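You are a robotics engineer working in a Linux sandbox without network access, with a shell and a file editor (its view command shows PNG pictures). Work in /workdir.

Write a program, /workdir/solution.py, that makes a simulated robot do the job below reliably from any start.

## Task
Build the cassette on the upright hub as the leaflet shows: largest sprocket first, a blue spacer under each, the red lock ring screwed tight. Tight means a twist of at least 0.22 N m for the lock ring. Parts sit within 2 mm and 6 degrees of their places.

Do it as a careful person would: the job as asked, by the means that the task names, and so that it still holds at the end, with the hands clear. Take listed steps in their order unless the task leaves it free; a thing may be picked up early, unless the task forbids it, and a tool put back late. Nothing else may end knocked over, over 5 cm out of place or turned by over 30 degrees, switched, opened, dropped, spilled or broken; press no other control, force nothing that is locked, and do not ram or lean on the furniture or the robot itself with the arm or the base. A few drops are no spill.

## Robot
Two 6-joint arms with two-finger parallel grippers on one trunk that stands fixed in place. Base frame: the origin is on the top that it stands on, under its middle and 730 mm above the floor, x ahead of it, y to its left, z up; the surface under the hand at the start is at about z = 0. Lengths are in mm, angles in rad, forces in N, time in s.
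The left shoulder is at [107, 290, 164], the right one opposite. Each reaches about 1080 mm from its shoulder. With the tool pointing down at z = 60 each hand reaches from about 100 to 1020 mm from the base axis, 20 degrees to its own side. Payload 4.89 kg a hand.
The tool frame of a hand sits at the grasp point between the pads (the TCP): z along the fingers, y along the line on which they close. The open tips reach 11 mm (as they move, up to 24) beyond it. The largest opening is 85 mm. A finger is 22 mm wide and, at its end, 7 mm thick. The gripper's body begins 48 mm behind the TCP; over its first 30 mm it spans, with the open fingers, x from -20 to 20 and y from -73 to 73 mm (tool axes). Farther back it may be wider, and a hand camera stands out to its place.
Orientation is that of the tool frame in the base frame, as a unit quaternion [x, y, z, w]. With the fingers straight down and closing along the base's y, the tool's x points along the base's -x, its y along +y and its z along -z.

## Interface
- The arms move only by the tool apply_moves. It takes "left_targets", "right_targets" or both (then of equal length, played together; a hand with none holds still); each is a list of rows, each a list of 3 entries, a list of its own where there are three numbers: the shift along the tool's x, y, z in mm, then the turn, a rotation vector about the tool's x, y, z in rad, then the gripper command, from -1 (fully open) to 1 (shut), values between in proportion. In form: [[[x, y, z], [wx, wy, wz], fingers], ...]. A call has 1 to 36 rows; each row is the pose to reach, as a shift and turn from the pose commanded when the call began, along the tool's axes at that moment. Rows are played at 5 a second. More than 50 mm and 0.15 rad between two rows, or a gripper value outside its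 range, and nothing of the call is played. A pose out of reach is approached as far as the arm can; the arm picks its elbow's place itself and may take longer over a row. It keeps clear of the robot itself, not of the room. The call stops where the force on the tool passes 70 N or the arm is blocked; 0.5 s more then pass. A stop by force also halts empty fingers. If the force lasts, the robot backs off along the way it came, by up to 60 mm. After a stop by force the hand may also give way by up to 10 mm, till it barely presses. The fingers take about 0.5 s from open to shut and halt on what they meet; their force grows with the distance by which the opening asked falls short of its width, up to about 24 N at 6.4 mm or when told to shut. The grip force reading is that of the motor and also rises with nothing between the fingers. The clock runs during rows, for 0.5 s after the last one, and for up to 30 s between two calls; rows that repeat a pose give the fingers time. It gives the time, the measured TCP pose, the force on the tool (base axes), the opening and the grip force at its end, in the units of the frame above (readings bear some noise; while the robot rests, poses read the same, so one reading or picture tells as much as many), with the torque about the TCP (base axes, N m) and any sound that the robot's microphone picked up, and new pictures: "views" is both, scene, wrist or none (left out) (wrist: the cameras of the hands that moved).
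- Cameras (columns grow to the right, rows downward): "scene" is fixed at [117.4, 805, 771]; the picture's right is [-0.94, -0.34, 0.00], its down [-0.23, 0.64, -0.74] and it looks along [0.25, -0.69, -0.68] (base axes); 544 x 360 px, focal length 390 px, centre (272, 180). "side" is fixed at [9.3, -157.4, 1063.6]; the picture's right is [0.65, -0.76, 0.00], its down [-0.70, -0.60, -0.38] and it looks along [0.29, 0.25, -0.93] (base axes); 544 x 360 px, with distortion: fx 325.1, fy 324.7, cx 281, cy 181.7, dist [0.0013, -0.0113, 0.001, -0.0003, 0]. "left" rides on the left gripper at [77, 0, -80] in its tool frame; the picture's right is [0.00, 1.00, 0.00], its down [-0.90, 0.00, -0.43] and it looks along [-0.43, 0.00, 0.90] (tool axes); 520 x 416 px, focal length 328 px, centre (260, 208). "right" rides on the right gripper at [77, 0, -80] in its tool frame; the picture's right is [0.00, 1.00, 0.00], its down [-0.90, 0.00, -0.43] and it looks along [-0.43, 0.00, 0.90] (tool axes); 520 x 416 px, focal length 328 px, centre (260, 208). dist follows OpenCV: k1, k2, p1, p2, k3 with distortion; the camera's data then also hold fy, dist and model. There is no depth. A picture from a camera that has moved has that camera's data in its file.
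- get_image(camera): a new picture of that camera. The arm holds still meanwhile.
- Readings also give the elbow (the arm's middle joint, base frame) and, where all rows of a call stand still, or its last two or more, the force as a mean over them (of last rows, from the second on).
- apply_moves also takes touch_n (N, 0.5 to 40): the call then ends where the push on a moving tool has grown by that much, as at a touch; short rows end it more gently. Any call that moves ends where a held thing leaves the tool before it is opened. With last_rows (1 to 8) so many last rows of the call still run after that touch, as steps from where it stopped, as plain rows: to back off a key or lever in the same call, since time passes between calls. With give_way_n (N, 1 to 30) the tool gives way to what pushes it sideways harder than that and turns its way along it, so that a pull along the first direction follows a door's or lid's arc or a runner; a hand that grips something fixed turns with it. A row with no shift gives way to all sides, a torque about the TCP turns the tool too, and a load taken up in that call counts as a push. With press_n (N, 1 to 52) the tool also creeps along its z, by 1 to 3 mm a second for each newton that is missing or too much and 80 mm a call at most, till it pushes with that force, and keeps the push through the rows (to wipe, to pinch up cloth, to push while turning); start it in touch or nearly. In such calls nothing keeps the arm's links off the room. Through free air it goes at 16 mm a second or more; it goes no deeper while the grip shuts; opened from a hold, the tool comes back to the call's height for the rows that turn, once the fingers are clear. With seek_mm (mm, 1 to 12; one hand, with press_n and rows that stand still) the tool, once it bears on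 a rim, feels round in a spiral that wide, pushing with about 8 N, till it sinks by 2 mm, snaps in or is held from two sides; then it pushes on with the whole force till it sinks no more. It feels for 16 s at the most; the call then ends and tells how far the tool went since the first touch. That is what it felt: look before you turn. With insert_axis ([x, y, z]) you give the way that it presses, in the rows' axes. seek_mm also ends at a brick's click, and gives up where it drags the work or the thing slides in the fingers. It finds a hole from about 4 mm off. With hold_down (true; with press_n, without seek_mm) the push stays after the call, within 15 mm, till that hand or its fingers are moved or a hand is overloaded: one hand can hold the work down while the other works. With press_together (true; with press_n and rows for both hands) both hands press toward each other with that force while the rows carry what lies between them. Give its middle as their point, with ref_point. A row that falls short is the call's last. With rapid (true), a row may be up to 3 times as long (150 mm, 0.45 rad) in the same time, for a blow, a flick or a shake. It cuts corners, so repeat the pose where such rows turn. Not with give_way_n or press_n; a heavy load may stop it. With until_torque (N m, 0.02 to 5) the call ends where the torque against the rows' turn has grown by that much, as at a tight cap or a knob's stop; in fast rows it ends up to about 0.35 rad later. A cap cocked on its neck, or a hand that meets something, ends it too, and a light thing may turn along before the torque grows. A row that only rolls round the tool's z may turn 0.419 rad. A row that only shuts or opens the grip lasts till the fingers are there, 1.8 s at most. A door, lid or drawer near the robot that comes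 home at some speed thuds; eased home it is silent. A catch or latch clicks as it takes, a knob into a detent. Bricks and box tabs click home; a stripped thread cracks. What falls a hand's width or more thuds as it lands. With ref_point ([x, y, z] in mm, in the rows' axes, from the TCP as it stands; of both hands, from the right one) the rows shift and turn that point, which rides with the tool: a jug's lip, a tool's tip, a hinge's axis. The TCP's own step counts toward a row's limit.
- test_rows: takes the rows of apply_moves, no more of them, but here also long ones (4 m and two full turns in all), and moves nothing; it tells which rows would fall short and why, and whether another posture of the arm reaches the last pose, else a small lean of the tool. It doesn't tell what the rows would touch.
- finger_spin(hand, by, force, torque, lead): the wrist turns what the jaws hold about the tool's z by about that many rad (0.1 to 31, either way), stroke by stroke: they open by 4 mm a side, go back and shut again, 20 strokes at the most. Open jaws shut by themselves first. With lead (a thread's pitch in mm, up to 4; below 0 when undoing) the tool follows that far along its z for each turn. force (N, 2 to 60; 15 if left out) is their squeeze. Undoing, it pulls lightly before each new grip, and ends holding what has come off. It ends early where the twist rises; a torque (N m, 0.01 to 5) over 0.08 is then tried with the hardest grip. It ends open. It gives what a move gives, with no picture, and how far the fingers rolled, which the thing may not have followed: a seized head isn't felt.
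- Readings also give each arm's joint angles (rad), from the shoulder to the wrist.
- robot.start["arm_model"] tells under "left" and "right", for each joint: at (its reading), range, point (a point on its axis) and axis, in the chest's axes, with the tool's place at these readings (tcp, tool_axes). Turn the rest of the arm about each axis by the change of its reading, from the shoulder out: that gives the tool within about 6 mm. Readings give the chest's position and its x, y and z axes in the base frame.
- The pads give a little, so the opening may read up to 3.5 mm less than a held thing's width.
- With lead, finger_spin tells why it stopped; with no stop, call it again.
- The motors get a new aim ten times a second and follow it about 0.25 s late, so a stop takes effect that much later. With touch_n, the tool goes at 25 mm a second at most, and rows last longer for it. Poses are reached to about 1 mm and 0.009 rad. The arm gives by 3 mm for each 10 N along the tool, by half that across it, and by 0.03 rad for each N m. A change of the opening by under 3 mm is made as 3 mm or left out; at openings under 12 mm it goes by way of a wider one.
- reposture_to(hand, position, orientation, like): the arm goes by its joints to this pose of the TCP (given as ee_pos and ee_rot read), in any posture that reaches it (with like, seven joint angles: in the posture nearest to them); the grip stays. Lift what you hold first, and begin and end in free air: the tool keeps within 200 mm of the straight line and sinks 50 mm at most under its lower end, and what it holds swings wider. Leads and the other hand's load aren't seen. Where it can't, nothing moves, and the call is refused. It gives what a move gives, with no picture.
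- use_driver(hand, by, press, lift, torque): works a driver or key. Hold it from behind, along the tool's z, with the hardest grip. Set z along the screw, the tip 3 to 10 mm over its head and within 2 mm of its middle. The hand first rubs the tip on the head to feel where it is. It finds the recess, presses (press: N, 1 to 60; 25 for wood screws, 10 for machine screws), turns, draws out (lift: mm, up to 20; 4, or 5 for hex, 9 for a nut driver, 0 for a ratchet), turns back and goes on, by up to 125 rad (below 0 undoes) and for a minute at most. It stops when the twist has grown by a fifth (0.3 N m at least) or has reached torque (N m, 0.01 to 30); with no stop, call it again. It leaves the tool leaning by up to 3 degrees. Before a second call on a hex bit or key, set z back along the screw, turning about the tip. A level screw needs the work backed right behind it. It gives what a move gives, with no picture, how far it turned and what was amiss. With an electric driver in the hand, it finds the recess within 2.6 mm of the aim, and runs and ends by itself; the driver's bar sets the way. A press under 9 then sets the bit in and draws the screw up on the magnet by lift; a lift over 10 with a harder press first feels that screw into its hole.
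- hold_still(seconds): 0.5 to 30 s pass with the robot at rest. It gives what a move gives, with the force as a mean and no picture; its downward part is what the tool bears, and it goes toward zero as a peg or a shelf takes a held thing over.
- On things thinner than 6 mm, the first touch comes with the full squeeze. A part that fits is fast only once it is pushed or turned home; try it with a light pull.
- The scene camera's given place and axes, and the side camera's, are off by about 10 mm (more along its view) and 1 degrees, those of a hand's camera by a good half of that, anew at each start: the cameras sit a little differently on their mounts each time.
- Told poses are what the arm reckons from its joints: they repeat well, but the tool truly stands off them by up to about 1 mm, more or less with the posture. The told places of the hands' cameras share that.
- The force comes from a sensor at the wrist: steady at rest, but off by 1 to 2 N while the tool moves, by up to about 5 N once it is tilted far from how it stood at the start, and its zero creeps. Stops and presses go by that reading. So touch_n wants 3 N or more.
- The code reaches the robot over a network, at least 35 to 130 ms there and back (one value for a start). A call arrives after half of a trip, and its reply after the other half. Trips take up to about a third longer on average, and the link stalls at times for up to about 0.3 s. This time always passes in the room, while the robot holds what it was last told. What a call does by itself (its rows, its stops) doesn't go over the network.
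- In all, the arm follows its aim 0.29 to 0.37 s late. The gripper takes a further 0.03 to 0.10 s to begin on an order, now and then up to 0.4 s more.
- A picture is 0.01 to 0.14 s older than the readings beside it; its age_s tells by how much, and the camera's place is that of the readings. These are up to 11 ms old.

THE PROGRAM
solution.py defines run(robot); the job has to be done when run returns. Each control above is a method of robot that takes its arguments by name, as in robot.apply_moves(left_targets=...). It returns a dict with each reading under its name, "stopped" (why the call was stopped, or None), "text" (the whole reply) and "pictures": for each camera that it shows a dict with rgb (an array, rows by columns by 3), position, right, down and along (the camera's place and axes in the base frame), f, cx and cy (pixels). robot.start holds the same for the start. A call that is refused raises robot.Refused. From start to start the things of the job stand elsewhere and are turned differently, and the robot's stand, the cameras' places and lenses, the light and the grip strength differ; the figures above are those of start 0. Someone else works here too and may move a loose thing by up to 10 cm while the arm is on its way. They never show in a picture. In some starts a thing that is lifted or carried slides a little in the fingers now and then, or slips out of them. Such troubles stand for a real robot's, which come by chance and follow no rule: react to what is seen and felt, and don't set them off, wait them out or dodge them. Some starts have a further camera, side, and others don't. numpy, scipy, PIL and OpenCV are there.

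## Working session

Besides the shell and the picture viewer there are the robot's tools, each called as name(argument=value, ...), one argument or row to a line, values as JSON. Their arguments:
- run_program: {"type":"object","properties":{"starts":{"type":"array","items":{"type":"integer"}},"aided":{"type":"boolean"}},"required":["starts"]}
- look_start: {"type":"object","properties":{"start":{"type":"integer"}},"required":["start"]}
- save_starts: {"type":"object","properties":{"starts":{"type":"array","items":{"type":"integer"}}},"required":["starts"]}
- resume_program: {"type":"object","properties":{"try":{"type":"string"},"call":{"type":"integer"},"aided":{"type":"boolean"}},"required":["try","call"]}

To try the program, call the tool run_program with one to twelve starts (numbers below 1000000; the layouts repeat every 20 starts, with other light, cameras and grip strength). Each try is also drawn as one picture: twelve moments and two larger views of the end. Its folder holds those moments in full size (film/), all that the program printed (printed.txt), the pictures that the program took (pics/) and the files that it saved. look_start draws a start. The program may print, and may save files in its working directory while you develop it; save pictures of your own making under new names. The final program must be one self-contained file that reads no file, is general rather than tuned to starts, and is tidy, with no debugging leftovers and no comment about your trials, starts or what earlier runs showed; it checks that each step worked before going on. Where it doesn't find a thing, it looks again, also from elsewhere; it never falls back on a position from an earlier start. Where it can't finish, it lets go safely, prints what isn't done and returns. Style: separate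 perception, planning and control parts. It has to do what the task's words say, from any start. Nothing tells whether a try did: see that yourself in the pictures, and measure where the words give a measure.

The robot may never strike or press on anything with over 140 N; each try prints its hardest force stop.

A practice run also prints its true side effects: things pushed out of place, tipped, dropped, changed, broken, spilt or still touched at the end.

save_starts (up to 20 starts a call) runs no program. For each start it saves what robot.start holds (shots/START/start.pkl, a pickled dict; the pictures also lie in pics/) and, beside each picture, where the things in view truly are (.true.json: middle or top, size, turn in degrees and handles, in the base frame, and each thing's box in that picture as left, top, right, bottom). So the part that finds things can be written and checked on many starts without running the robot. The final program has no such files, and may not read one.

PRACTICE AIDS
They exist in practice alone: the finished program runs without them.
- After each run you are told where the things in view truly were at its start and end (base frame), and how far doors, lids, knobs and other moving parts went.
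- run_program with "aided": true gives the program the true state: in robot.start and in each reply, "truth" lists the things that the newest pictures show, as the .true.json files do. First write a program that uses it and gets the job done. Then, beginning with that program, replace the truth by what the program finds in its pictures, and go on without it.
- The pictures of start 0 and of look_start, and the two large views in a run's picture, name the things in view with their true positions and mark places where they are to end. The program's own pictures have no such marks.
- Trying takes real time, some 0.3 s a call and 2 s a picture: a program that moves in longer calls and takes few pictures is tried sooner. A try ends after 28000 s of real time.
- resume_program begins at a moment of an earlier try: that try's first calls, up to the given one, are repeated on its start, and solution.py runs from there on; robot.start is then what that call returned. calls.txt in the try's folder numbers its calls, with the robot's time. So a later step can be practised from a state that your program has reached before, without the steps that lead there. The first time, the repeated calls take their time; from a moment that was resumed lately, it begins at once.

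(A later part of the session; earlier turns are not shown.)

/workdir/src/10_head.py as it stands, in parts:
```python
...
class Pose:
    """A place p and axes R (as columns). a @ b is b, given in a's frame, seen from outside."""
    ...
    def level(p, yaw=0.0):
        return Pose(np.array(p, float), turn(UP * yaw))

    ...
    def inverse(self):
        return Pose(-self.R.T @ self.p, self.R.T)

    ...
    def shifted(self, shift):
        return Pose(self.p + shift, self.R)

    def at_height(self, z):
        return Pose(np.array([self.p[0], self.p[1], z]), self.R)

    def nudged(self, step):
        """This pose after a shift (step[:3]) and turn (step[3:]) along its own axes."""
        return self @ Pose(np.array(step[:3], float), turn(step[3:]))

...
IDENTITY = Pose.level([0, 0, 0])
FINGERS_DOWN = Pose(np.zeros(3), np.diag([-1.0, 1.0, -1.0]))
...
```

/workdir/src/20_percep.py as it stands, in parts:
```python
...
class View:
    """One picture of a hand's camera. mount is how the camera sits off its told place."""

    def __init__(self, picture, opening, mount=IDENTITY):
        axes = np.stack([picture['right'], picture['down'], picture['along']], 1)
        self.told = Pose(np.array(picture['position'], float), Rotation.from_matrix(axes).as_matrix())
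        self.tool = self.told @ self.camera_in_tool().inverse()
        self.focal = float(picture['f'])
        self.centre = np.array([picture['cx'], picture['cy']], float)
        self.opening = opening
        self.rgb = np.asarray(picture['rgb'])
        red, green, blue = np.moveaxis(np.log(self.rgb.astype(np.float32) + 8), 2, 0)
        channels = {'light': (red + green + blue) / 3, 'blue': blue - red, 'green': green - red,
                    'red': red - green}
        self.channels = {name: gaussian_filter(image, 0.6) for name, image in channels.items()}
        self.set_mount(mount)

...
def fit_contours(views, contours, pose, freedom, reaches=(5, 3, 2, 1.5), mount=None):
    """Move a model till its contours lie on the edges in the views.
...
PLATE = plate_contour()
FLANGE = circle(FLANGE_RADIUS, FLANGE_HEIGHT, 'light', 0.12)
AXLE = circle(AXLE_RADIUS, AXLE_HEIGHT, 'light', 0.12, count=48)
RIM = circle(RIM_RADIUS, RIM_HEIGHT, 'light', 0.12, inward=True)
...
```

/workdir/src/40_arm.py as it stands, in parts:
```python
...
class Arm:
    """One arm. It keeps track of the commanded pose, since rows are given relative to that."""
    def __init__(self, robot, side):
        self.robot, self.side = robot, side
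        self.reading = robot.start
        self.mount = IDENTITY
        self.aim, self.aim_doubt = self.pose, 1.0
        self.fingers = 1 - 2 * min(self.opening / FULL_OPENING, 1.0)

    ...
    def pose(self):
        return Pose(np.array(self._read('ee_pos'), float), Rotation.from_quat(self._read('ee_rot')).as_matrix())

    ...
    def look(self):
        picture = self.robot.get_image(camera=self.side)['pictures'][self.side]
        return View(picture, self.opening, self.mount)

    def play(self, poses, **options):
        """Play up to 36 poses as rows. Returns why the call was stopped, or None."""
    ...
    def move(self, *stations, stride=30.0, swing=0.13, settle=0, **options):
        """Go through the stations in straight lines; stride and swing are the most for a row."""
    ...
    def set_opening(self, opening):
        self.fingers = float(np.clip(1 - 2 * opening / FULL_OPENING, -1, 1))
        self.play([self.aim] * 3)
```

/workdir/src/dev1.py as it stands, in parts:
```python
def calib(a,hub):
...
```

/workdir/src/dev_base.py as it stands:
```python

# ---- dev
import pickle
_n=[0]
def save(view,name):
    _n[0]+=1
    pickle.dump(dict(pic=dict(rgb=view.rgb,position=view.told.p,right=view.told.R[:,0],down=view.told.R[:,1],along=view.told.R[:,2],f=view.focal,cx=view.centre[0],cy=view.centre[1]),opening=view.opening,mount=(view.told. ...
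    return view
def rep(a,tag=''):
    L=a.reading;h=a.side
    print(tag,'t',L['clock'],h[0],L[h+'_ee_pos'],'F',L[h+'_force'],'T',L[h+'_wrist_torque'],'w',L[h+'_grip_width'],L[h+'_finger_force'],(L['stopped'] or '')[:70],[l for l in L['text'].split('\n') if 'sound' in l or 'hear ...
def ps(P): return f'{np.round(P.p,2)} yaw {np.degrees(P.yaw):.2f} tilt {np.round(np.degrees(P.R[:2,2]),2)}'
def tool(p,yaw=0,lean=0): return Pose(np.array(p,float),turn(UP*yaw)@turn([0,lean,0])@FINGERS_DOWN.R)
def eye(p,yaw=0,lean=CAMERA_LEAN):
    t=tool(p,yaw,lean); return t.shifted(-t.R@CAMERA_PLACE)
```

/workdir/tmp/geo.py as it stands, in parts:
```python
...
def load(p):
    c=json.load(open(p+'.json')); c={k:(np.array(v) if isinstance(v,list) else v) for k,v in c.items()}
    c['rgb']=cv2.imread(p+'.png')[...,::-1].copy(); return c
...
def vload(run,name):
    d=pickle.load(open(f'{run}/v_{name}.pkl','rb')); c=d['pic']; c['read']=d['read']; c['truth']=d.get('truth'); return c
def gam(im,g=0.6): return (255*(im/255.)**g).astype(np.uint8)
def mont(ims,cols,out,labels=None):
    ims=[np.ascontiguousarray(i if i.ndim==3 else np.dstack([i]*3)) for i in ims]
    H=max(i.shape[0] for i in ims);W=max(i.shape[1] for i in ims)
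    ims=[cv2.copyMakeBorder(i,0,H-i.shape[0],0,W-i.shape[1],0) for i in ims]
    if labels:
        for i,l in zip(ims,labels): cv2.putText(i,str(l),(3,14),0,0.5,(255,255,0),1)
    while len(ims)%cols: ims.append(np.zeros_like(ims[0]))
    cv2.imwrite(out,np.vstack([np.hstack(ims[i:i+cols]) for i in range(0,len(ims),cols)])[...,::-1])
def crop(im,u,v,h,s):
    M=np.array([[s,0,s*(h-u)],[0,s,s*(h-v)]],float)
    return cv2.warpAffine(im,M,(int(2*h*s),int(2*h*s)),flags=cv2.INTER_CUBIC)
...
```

View /workdir/tmp/a.png

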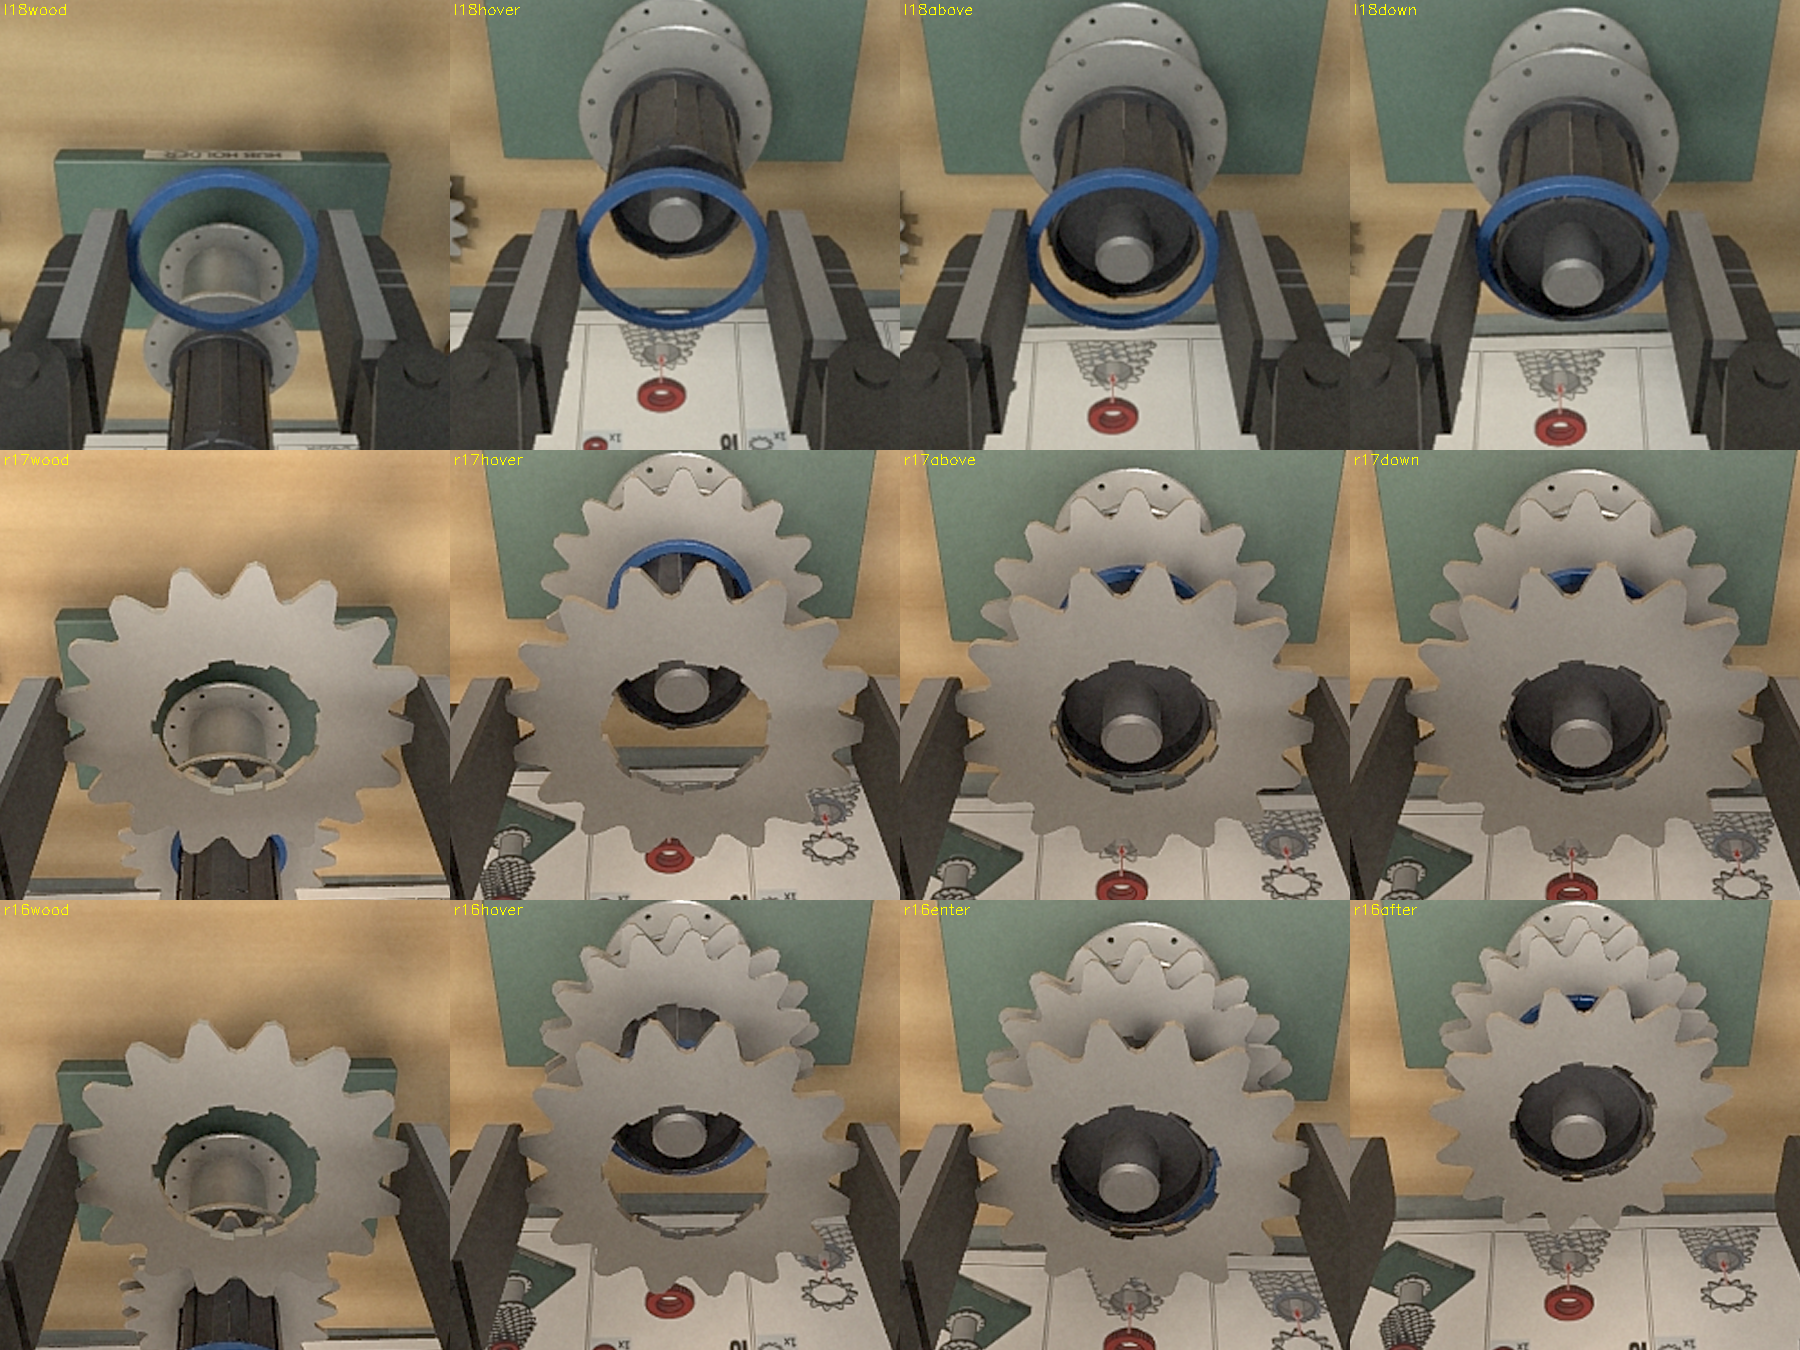

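```bash
cd /workdir && python3 - <<'E'
import sys; sys.path.insert(0,'tmp')
from geo import *
import glob,os
from scipy.spatial.transform import Rotation as Rot
s,c=np.sin(.444),np.cos(.444); CT=np.array([[0,-c,-s],[1,0,0],[0,-s,c]])
def chk(c,rd,h,tag):
    Rc=np.stack([c['right'],c['down'],c['along']],1); Rt=Rc@CT.T
    p=c['position']-Rt@[77,0,-80]; Re=Rot.from_quat(rd[h+'_ee_rot']).as_matrix()
    print(tag,h,rd[h+'_ee_pos'],np.round(p-rd[h+'_ee_pos'],2),np.round(np.degrees(Rot.from_matrix(Re.T@Rt).as_rotvec()),2))
for f in sorted(glob.glob('runs/004_start0/v_*.pkl')):
    n=os.path.basename(f)[2:-4]; v=vload('runs/004_start0',n)
    chk(v,v['read'],'left' if n[:3] in('spa','loc') else 'right',n)
for k in range(6):
    d=pickle.load(open(f'shots/{k}/start.pkl','rb'))
    for h in('left','right'): chk(d['pictures'][h],d,h,k)
E
```

```text
fing-0.2 right [250.7, -259.6, 60.1] [-0.32  1.25 -0.83] [ 0.05 -0.01  0.01]
fing-0.5 right [250.6, -259.9, 59.8] [-0.4   1.33 -0.6 ] [ 0.06 -0.07  0.02]
fing-0.8 right [249.9, -260.5, 60.3] [-0.19  1.29 -0.19] [ 0.09 -0.01 -0.02]
fing-1 right [249.6, -260.4, 60.2] [-0.29  1.1  -0.31] [-0.01  0.01 -0.01]
fing0.5 right [250.2, -260.1, 60.0] [-0.11  1.55 -0.42] [ 0.01 -0.06  0.07]
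fing0 right [251.1, -260.0, 59.9] [-0.09  1.41 -0.5 ] [ 0.06 -0.05 -0.  ]
fing1 right [250.2, -260.0, 59.7] [-0.41  1.48 -0.42] [ 0.   -0.06  0.06]
hubobl-0.7 right [334.6, 100.0, 150.3] [-0.32  1.05 -0.31] [ 0.08 -0.1  -0.09]
hubobl-1.57 right [335.3, 100.0, 150.9] [-0.24  1.41 -0.51] [-0.06 -0.07  0.03]
hubobl0.7 right [335.2, 99.2, 151.4] [-0.19  1.61 -0.48] [-0.05  0.    0.05]
hubobl0 right [335.5, 99.1, 150.1] [-0.12  1.54 -0.32] [ 0.05 -0.05  0.02]
hubobl1.57 right [335.8, 99.9, 151.4] [-0.37  1.47 -0.41] [-0.03 -0.02  0.02]
hubtop-0.7 right [361.1, 77.2, 105.4] [-0.24  1.42 -0.76] [ 0.11 -0.1  -0.07]
hubtop-1.57 right [334.4, 64.4, 105.0] [-0.08  1.32 -0.58] [ 0.01 -0.1   0.03]
hubtop0.7 right [361.9, 122.1, 105.2] [-0.41  0.97 -0.41] [ 0.03 -0.02  0.03]
hubtop0 right [370.2, 100.0, 104.9] [-0.51  1.05 -0.51] [-0.04 -0.06  0.04]
hubtop1.57 right [335.4, 135.1, 105.5] [-0.54  1.42 -0.6 ] [ 0.01 -0.08  0.02]
lock left [463.3, 398.0, 50.5] [-0.3  -0.49  0.42] [-0.01 -0.   -0.05]
spa0 left [314.6, 324.6, 44.7] [ 0.03 -0.57  0.44] [ 0.04 -0.07  0.01]
spa1.57 left [315.6, 325.1, 45.0] [-0.31 -0.51  1.08] [ 0.01 -0.07  0.05]
spr11 right [339.2, -40.6, 62.1] [-0.3   1.29 -0.51] [ 0.04 -0.04 -0.09]
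spr12 right [339.8, -249.7, 63.9] [ 0.12  1.08 -0.79] [ 0.04 -0.05 -0.06]
spr13 right [238.4, -39.5, 63.5] [-0.18  1.14 -0.63] [-0.11  0.01 -0.03]
spr14 right [441.9, -144.9, 64.2] [-0.46  1.18 -0.59] [ 0.03 -0.06  0.01]
spr15 right [339.9, -144.1, 62.9] [-0.2   1.33 -0.4 ] [-0.06  0.07 -0.  ]
spr16 right [442.3, -250.5, 63.6] [-0.45  1.12 -0.56] [0.13 0.03 0.  ]
spr17 right [237.7, -144.9, 63.2] [-0.16  1.21 -0.5 ] [ 0.12 -0.06  0.03]
spr18 right [441.3, -39.4, 62.5] [-0.3   1.28 -0.49] [ 0.02 -0.06 -0.05]
0 left [577.4, 465.3, 273.8] [-0.16 -0.64  0.84] [ 0.05 -0.03 -0.01]
0 right [573.6, -158.8, 340.9] [-0.42  1.28 -0.62] [ 0.05  0.01 -0.03]
1 left [510.0, 421.4, 300.4] [ 0.38 -0.67  0.47] [-0.05  0.02  0.03]
1 right [555.9, -76.1, 324.4] [-1.59  0.66 -0.79] [-0.12  0.07  0.04]
2 left [525.0, 198.4, 364.0] [-0.26  0.7   0.74] [-0.   -0.03 -0.  ]
2 right [574.3, -273.8, 321.0] [ 1.94 -0.06 -1.57] [ 0.   -0.03 -0.04]
3 left [505.2, 317.8, 372.9] [0.4  0.79 0.51] [-0.02 -0.    0.03]
3 right [547.8, -120.3, 325.0] [ 1.12 -1.04 -0.5 ] [-0.06 -0.01  0.01]
4 left [574.6, 389.4, 345.3] [ 0.28 -0.85  0.67] [0.02 0.02 0.02]
4 right [539.0, -154.4, 378.4] [-1.02  1.14 -0.83] [-0.    0.02 -0.03]
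5 left [620.1, 473.8, 316.2] [-0.64 -0.59  1.17] [-0.02 -0.09  0.04]
5 right [553.8, -88.0, 272.8] [ 0.64  2.06 -0.57] [-0.01 -0.1   0.07]
```

```bash
cd /workdir
python3 - <<'E'
import re
p='src/20_percep.py'; s=open(p).read()
s=s.replace("def __init__(self, picture, opening, mount=IDENTITY):","def __init__(self, picture, opening, mount=IDENTITY, offset=0.0):")
s=s.replace("Pose(np.array(picture['position'], float), Rot","Pose(np.array(picture['position'], float) - offset, Rot")
open(p,'w').write(s)
p='src/40_arm.py'; s=open(p).read()
s=s.replace("""        return View(picture, self.opening, self.mount)""","""        self.offsets.append(View(picture, self.opening).tool.p - self.pose.p)
        return View(picture, self.opening, self.mount, np.mean(self.offsets[-20:], 0))""")
s=s.replace("        self.mount = IDENTITY\n","        self.mount, self.offsets = IDENTITY, []\n")
open(p,'w').write(s)
E
sed -n '/^def calib/,/return f.pose/p' src/dev1.py >> src/dev_base.py
cat > src/dev2.py <<'E'
def run(robot):
    L,R=Arm(robot,'left'),Arm(robot,'right')
    park={L:tool([330,330,220]),R:tool([330,-160,220])}
    for a in (L,R): a.move(park[a].at_height(330),park[a])
    a=R; H=calib(a,Pose.level([335,96,12],-np.pi/2))
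    T=tool([335,95,155]); a.move(T)
    def meas(tag):
        v=a.look(); f=fit_contours([v],[PLATE,AXLE,RIM,FLANGE],H,[5,5,5,.02,.02,.1],(5,3,2,1.5,1.5))
        true=H@f.pose.inverse()@v.tool
        rv=lambda P: np.round(np.degrees(Rotation.from_matrix(P.R@FINGERS_DOWN.R.T).as_rotvec()),2)
        print(tag,'aim',np.round(a.aim.p-T.p,2),'ee',np.round(a.pose.p-T.p,2),'cam',np.round(v.tool.p-T.p,2),'vis',np.round(true.p-T.p,2),'| aim',rv(a.aim),'cam',rv(v.tool),'vis',rv(true))
    meas('0')
    for i in range(7): a.play([a.aim.shifted([0,0.25,0])]); meas('y+')
    for i in range(8): a.play([a.aim.shifted([0,0,2*(-1)**i])]); meas('z')
    for i in range(3): a.play([a.aim.nudged([0,0,0,0,0,0.003])]); meas('rz')
    for i in range(4): a.play([a.aim.shifted([0,0,20]),a.aim]); meas('far')
    a.move(park[a])
    a=L
    a.move(tool([464,398,150]))
    a.set_opening(56)
    for i,T in enumerate([eye([464,398,170]),tool([464,398,60]),tool([464,398,60],1.5),tool([464,398,60],-1.0)]):
        a.move(T); save(a.look(),f'ring{i}')
    a.move(tool([464,398,60]),tool([464,398,16+22]),stride=8); a.set_opening(0); rep(a,'ring'); save(a.look(),'ringgrip')
    a.move(tool([464,398,100]),tool([380,200,240],np.pi/2)); save(a.look(),'ringheld')
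    for i,(z,lean) in enumerate([(220,-1.127),(180,-1.4)]):
        R.move(eye([380,50,z+60],np.pi/2,-0.9),eye([380,50,z],np.pi/2,lean)); rep(R); save(R.look(),f'ringside{i}')
    R.move(eye([380,50,280],np.pi/2,-0.9))
E
cat src/10_head.py src/20_percep.py src/40_arm.py src/dev_base.py src/dev2.py > solution.py
```

```text
(no output)
```

run_program(
  starts=[0],
  aided=true,
)

```text
start 0: the program ran to its end; ended at 82 s after 79 calls; force stops 0; side effects: cas lock is still touched; picture: runs/007_start0/film.png
truly, at the start (base frame, mm): cassette spacer middle [220.0, 235.0, 26.0], turned -90.0 degrees; eighteen tooth sprocket middle [417.0, -40.0, 25.0], turned -90.0 degrees; cassette spacer middle [220.0, 325.0, 26.0], turned -90.0 degrees; seventeen tooth sprocket middle [213.0, -145.0, 25.0], turned -73.0 degrees; cassette spacer middle [220.0, 415.0, 26.0], turned -90.0 degrees; sixteen tooth sprocket middle [417.0, -250.0, 25.0], turned -56.0 degrees; cassette spacer middle [315.0, 235.0, 26.0], turned -90.0 degrees; fifteen tooth sprocket middle [315.0, -145.0, 25.0], turned -39.0 degrees; cassette spacer middle [315.0, 325.0, 26.0], turned -90.0 degrees; fourteen tooth sprocket middle [417.0, -145.0, 25.0], turned -22.0 degrees; cassette spacer middle [315.0, 415.0, 26.0], turned -90.0 degrees; thirteen tooth sprocket middle [213.0, -40.0, 25.0], turned -5.0 degrees; cassette spacer middle [410.0, 235.0, 26.0], turned -90.0 degrees; twelve tooth sprocket middle [315.0, -250.0, 25.0], turned 12.0 degrees; cassette spacer middle [410.0, 325.0, 26.0], turned -90.0 degrees; eleven tooth sprocket middle [315.0, -40.0, 25.0], turned 29.0 degrees
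truly, at the end (base frame, mm): cassette spacer middle [220.0, 235.0, 26.0], turned -90.0 degrees; eighteen tooth sprocket middle [417.0, -40.0, 25.0], turned -90.0 degrees; cassette spacer middle [220.0, 325.0, 26.0], turned -90.0 degrees; seventeen tooth sprocket middle [213.0, -145.0, 25.0], turned -73.0 degrees; cassette spacer middle [220.0, 415.0, 26.0], turned -90.0 degrees; sixteen tooth sprocket middle [417.0, -250.0, 25.0], turned -56.0 degrees; cassette spacer middle [315.0, 235.0, 26.0], turned -90.0 degrees; fifteen tooth sprocket middle [315.0, -145.0, 25.0], turned -39.0 degrees; cassette spacer middle [315.0, 325.0, 26.0], turned -90.0 degrees; fourteen tooth sprocket middle [417.0, -145.0, 25.0], turned -22.0 degrees; cassette spacer middle [315.0, 415.0, 26.0], turned -90.0 degrees; thirteen tooth sprocket middle [213.0, -40.0, 25.0], turned -5.0 degrees; cassette spacer middle [410.0, 235.0, 26.0], turned -90.0 degrees; twelve tooth sprocket middle [315.0, -250.0, 25.0], turned 12.0 degrees; cassette spacer middle [410.0, 325.0, 26.0], turned -90.0 degrees; eleven tooth sprocket middle [315.0, -40.0, 25.0], turned 29.0 degrees
.53 -0.07] vis [0.1  1.39 0.21] | aim [ 0.02 -0.02 -0.  ] cam [ 0.14 -0.16  0.01] vis [ 0.21  0.33 -0.07]
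z aim [-0.06  1.85  2.06] ee [0.1 1.4 2. ] cam [0.29 1.55 2.04] vis [0.31 1.39 1.96] | aim [ 0.02 -0.02 -0.  ] cam [ 0.16 -0.18  0.01] vis [0.26 0.39 0.2 ]
z aim [-0.06  1.85  0.06] ee [ 0.2  1.5 -0.2] cam [-0.22  1.41 -0.48] vis [0.08 1.41 0.04] | aim [ 0.02 -0.02 -0.  ] cam [ 0.13 -0.15  0.  ] vis [ 0.22  0.31 -0.04]
z aim [-0.06  1.85  2.06] ee [0.3 1.4 1.8] cam [-0.06  1.54  1.85] vis [0.3  1.42 1.83] | aim [ 0.02 -0.02 -0.  ] cam [ 0.16 -0.18  0.01] vis [0.25 0.42 0.07]
z aim [-0.06  1.85  0.06] ee [0.2 1.5 0.1] cam [-0.06  1.51 -0.24] vis [0.09 1.42 0.13] | aim [ 0.02 -0.02 -0.  ] cam [ 0.14 -0.17  0.01] vis [ 0.21  0.35 -0.01]
z aim [-0.06  1.85  2.06] ee [0.1 1.5 2. ] cam [0.16 1.65 1.98] vis [0.25 1.4  2.03] | aim [ 0.02 -0.02 -0.  ] cam [ 0.15 -0.18  0.03] vis [0.23 0.43 0.04]
z aim [-0.06  1.85  0.06] ee [ 0.1  1.2 -0.1] cam [ 0.04  1.48 -0.05] vis [0.06 1.38 0.13] | aim [ 0.02 -0.02 -0.  ] cam [ 0.15 -0.16 -0.  ] vis [0.22 0.35 0.  ]
rz aim [-0.06  1.85  0.06] ee [0.1 1.2 0. ] cam [ 0.04  1.5  -0.05] vis [-0.04  1.4   0.25] | aim [ 0.02 -0.02 -0.17] cam [ 0.16 -0.17 -0.  ] vis [ 0.22  0.3  -0.02]
rz aim [-0.06  1.85  0.06] ee [ 0.1  1.2 -0.1] cam [ 0.13  1.4  -0.04] vis [ 0.14  1.4  -0.  ] | aim [ 0.02 -0.02 -0.34] cam [ 0.15 -0.17 -0.5 ] vis [ 0.22  0.39 -0.52]
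rz aim [-0.06  1.85  0.06] ee [ 0.1  1.2 -0.1] cam [ 0.11  1.4  -0.02] vis [ 0.15  1.4  -0.01] | aim [ 0.02 -0.02 -0.52] cam [ 0.15 -0.16 -0.49] vis [ 0.22  0.4  -0.48]
far aim [-0.06  1.85  0.06] ee [ 0.2  1.4 -0.2] cam [ 0.19  1.53 -0.16] vis [ 0.27  1.54 -0.15] | aim [ 0.02 -0.02 -0.52] cam [ 0.12 -0.15 -0.5 ] vis [ 0.2   0.44 -0.49]
far aim [-0.06  1.85  0.06] ee [0.6 0.7 0. ] cam [0.51 0.83 0.03] vis [0.49 0.91 0.16] | aim [ 0.02 -0.02 -0.52] cam [ 0.12 -0.14 -0.5 ] vis [ 0.19  0.38 -0.48]
far aim [-0.06  1.85  0.06] ee [0.4 0.9 0.1] cam [ 0.42  0.93 -0.07] vis [0.37 1.01 0.17] | aim [ 0.02 -0.02 -0.52] cam [ 0.12 -0.14 -0.49] vis [ 0.2   0.39 -0.49]
far aim [-0.06  1.85  0.06] ee [ 0.3  0.8 -0.2] cam [ 0.33  0.91 -0.17] vis [ 0.44  1.03 -0.12] | aim [ 0.02 -0.02 -0.52] cam [ 0.12 -0.14 -0.5 ] vis [ 0.18  0.43 -0.52]
ring t 69.7 l [464.7, 397.8, 38.4] F [0.6, -0.1, 0.7] T [0.0, 0.09, 0.01] w 40.1 23.9  []
 t 77.8 r [381.0, 155.0, 254.9] F [0.5, -0.7, 1.0] T [-0.06, 0.06, 0.02] w 85.3 0.0  []
 t 79.9 r [380.5, 141.7, 242.7] F [1.1, -0.3, 0.1] T [0.02, 0.08, 0.11] w 85.3 0.1  []
```

```bash
cd /workdir && cut -c1-190 runs/007_start0/printed.txt | head -14; python3 - <<'E'
import sys; sys.path.insert(0,'tmp')
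from geo import *
import pickle
def L(n): return pickle.load(open(f'runs/007_start0/v_{n}.pkl','rb'))['pic']['rgb']
mont([gam(crop(L('ring0'),260,208,60,4)),gam(crop(L('ring1'),260,240,60,4)),gam(crop(L('ringheld'),260,275,80,3)),gam(crop(L('ringside0'),260,208,60,4)),gam(crop(L('ringside1'),260,208,60,4)),gam(crop(L('ringside1'),260,208,240,1))],3,'tmp/a.png')
E
```

```text
right [334.92  94.86  12.24] yaw -90.07 tilt [0. 0.] [600 360 240 360] [446 226 192 298] [-1.6946e+00 -3.2702e+00 -6.3589e+00 -6.0000e-04 -3.1000e-03  5.3000e-03]
0 aim [-0.06  0.1   0.06] ee [-0.3  0.5  0.3] cam [0.06 0.52 0.14] vis [0.02 0.23 0.17] | aim [ 0.02 -0.02 -0.  ] cam [ 0.14 -0.1   0.02] vis [0.23 0.46 0.13]
y+ aim [-0.06  0.35  0.06] ee [-0.2  0.4  0.6] cam [0.01 0.43 0.45] vis [0.02 0.18 0.5 ] | aim [ 0.02 -0.02 -0.  ] cam [ 0.15 -0.17  0.01] vis [ 0.24  0.35 -0.01]
y+ aim [-0.06  0.6   0.06] ee [-0.2  0.4  0.5] cam [-0.01  0.42  0.46] vis [-0.02  0.18  0.53] | aim [ 0.02 -0.02 -0.  ] cam [ 0.15 -0.17  0.01] vis [ 0.22  0.33 -0.04]
y+ aim [-0.06  0.85  0.06] ee [-0.2  0.4  0.5] cam [-0.03  0.42  0.46] vis [0.02 0.19 0.52] | aim [ 0.02 -0.02 -0.  ] cam [ 0.15 -0.17  0.01] vis [ 0.23  0.36 -0.02]
y+ aim [-0.06  1.1   0.06] ee [-0.2  0.4  0.5] cam [-0.05  0.42  0.47] vis [-0.    0.18  0.51] | aim [ 0.02 -0.02 -0.  ] cam [ 0.15 -0.17  0.01] vis [ 0.23  0.34 -0.03]
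y+ aim [-0.06  1.35  0.06] ee [-0.2  0.4  0.5] cam [-0.06  0.42  0.47] vis [0.02 0.2  0.48] | aim [ 0.02 -0.02 -0.  ] cam [ 0.15 -0.17  0.01] vis [ 0.22  0.35 -0.04]
y+ aim [-0.06  1.6   0.06] ee [-0.5  1.4  0. ] cam [-0.56  1.32  0.24] vis [-0.31  1.17  0.33] | aim [ 0.02 -0.02 -0.  ] cam [ 0.15 -0.16  0.01] vis [ 0.2   0.41 -0.02]
y+ aim [-0.06  1.85  0.06] ee [-0.4  1.4  0. ] cam [-0.55  1.25  0.22] vis [-0.41  1.15  0.5 ] | aim [ 0.02 -0.02 -0.  ] cam [ 0.16 -0.16  0.01] vis [0.23 0.34 0.04]
z aim [-0.06  1.85  2.06] ee [0.4 1.6 1.8] cam [0.17 1.63 1.83] vis [0.38 1.38 2.11] | aim [ 0.02 -0.02 -0.  ] cam [ 0.16 -0.17 -0.01] vis [0.24 0.39 0.1 ]
z aim [-0.06  1.85  0.06] ee [0.3 1.7 0. ] cam [-0.01  1.53 -0.07] vis [0.1  1.39 0.21] | aim [ 0.02 -0.02 -0.  ] cam [ 0.14 -0.16  0.01] vis [ 0.21  0.33 -0.07]
z aim [-0.06  1.85  2.06] ee [0.1 1.4 2. ] cam [0.29 1.55 2.04] vis [0.31 1.39 1.96] | aim [ 0.02 -0.02 -0.  ] cam [ 0.16 -0.18  0.01] vis [0.26 0.39 0.2 ]
z aim [-0.06  1.85  0.06] ee [ 0.2  1.5 -0.2] cam [-0.22  1.41 -0.48] vis [0.08 1.41 0.04] | aim [ 0.02 -0.02 -0.  ] cam [ 0.13 -0.15  0.  ] vis [ 0.22  0.31 -0.04]
z aim [-0.06  1.85  2.06] ee [0.3 1.4 1.8] cam [-0.06  1.54  1.85] vis [0.3  1.42 1.83] | aim [ 0.02 -0.02 -0.  ] cam [ 0.16 -0.18  0.01] vis [0.25 0.42 0.07]
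```

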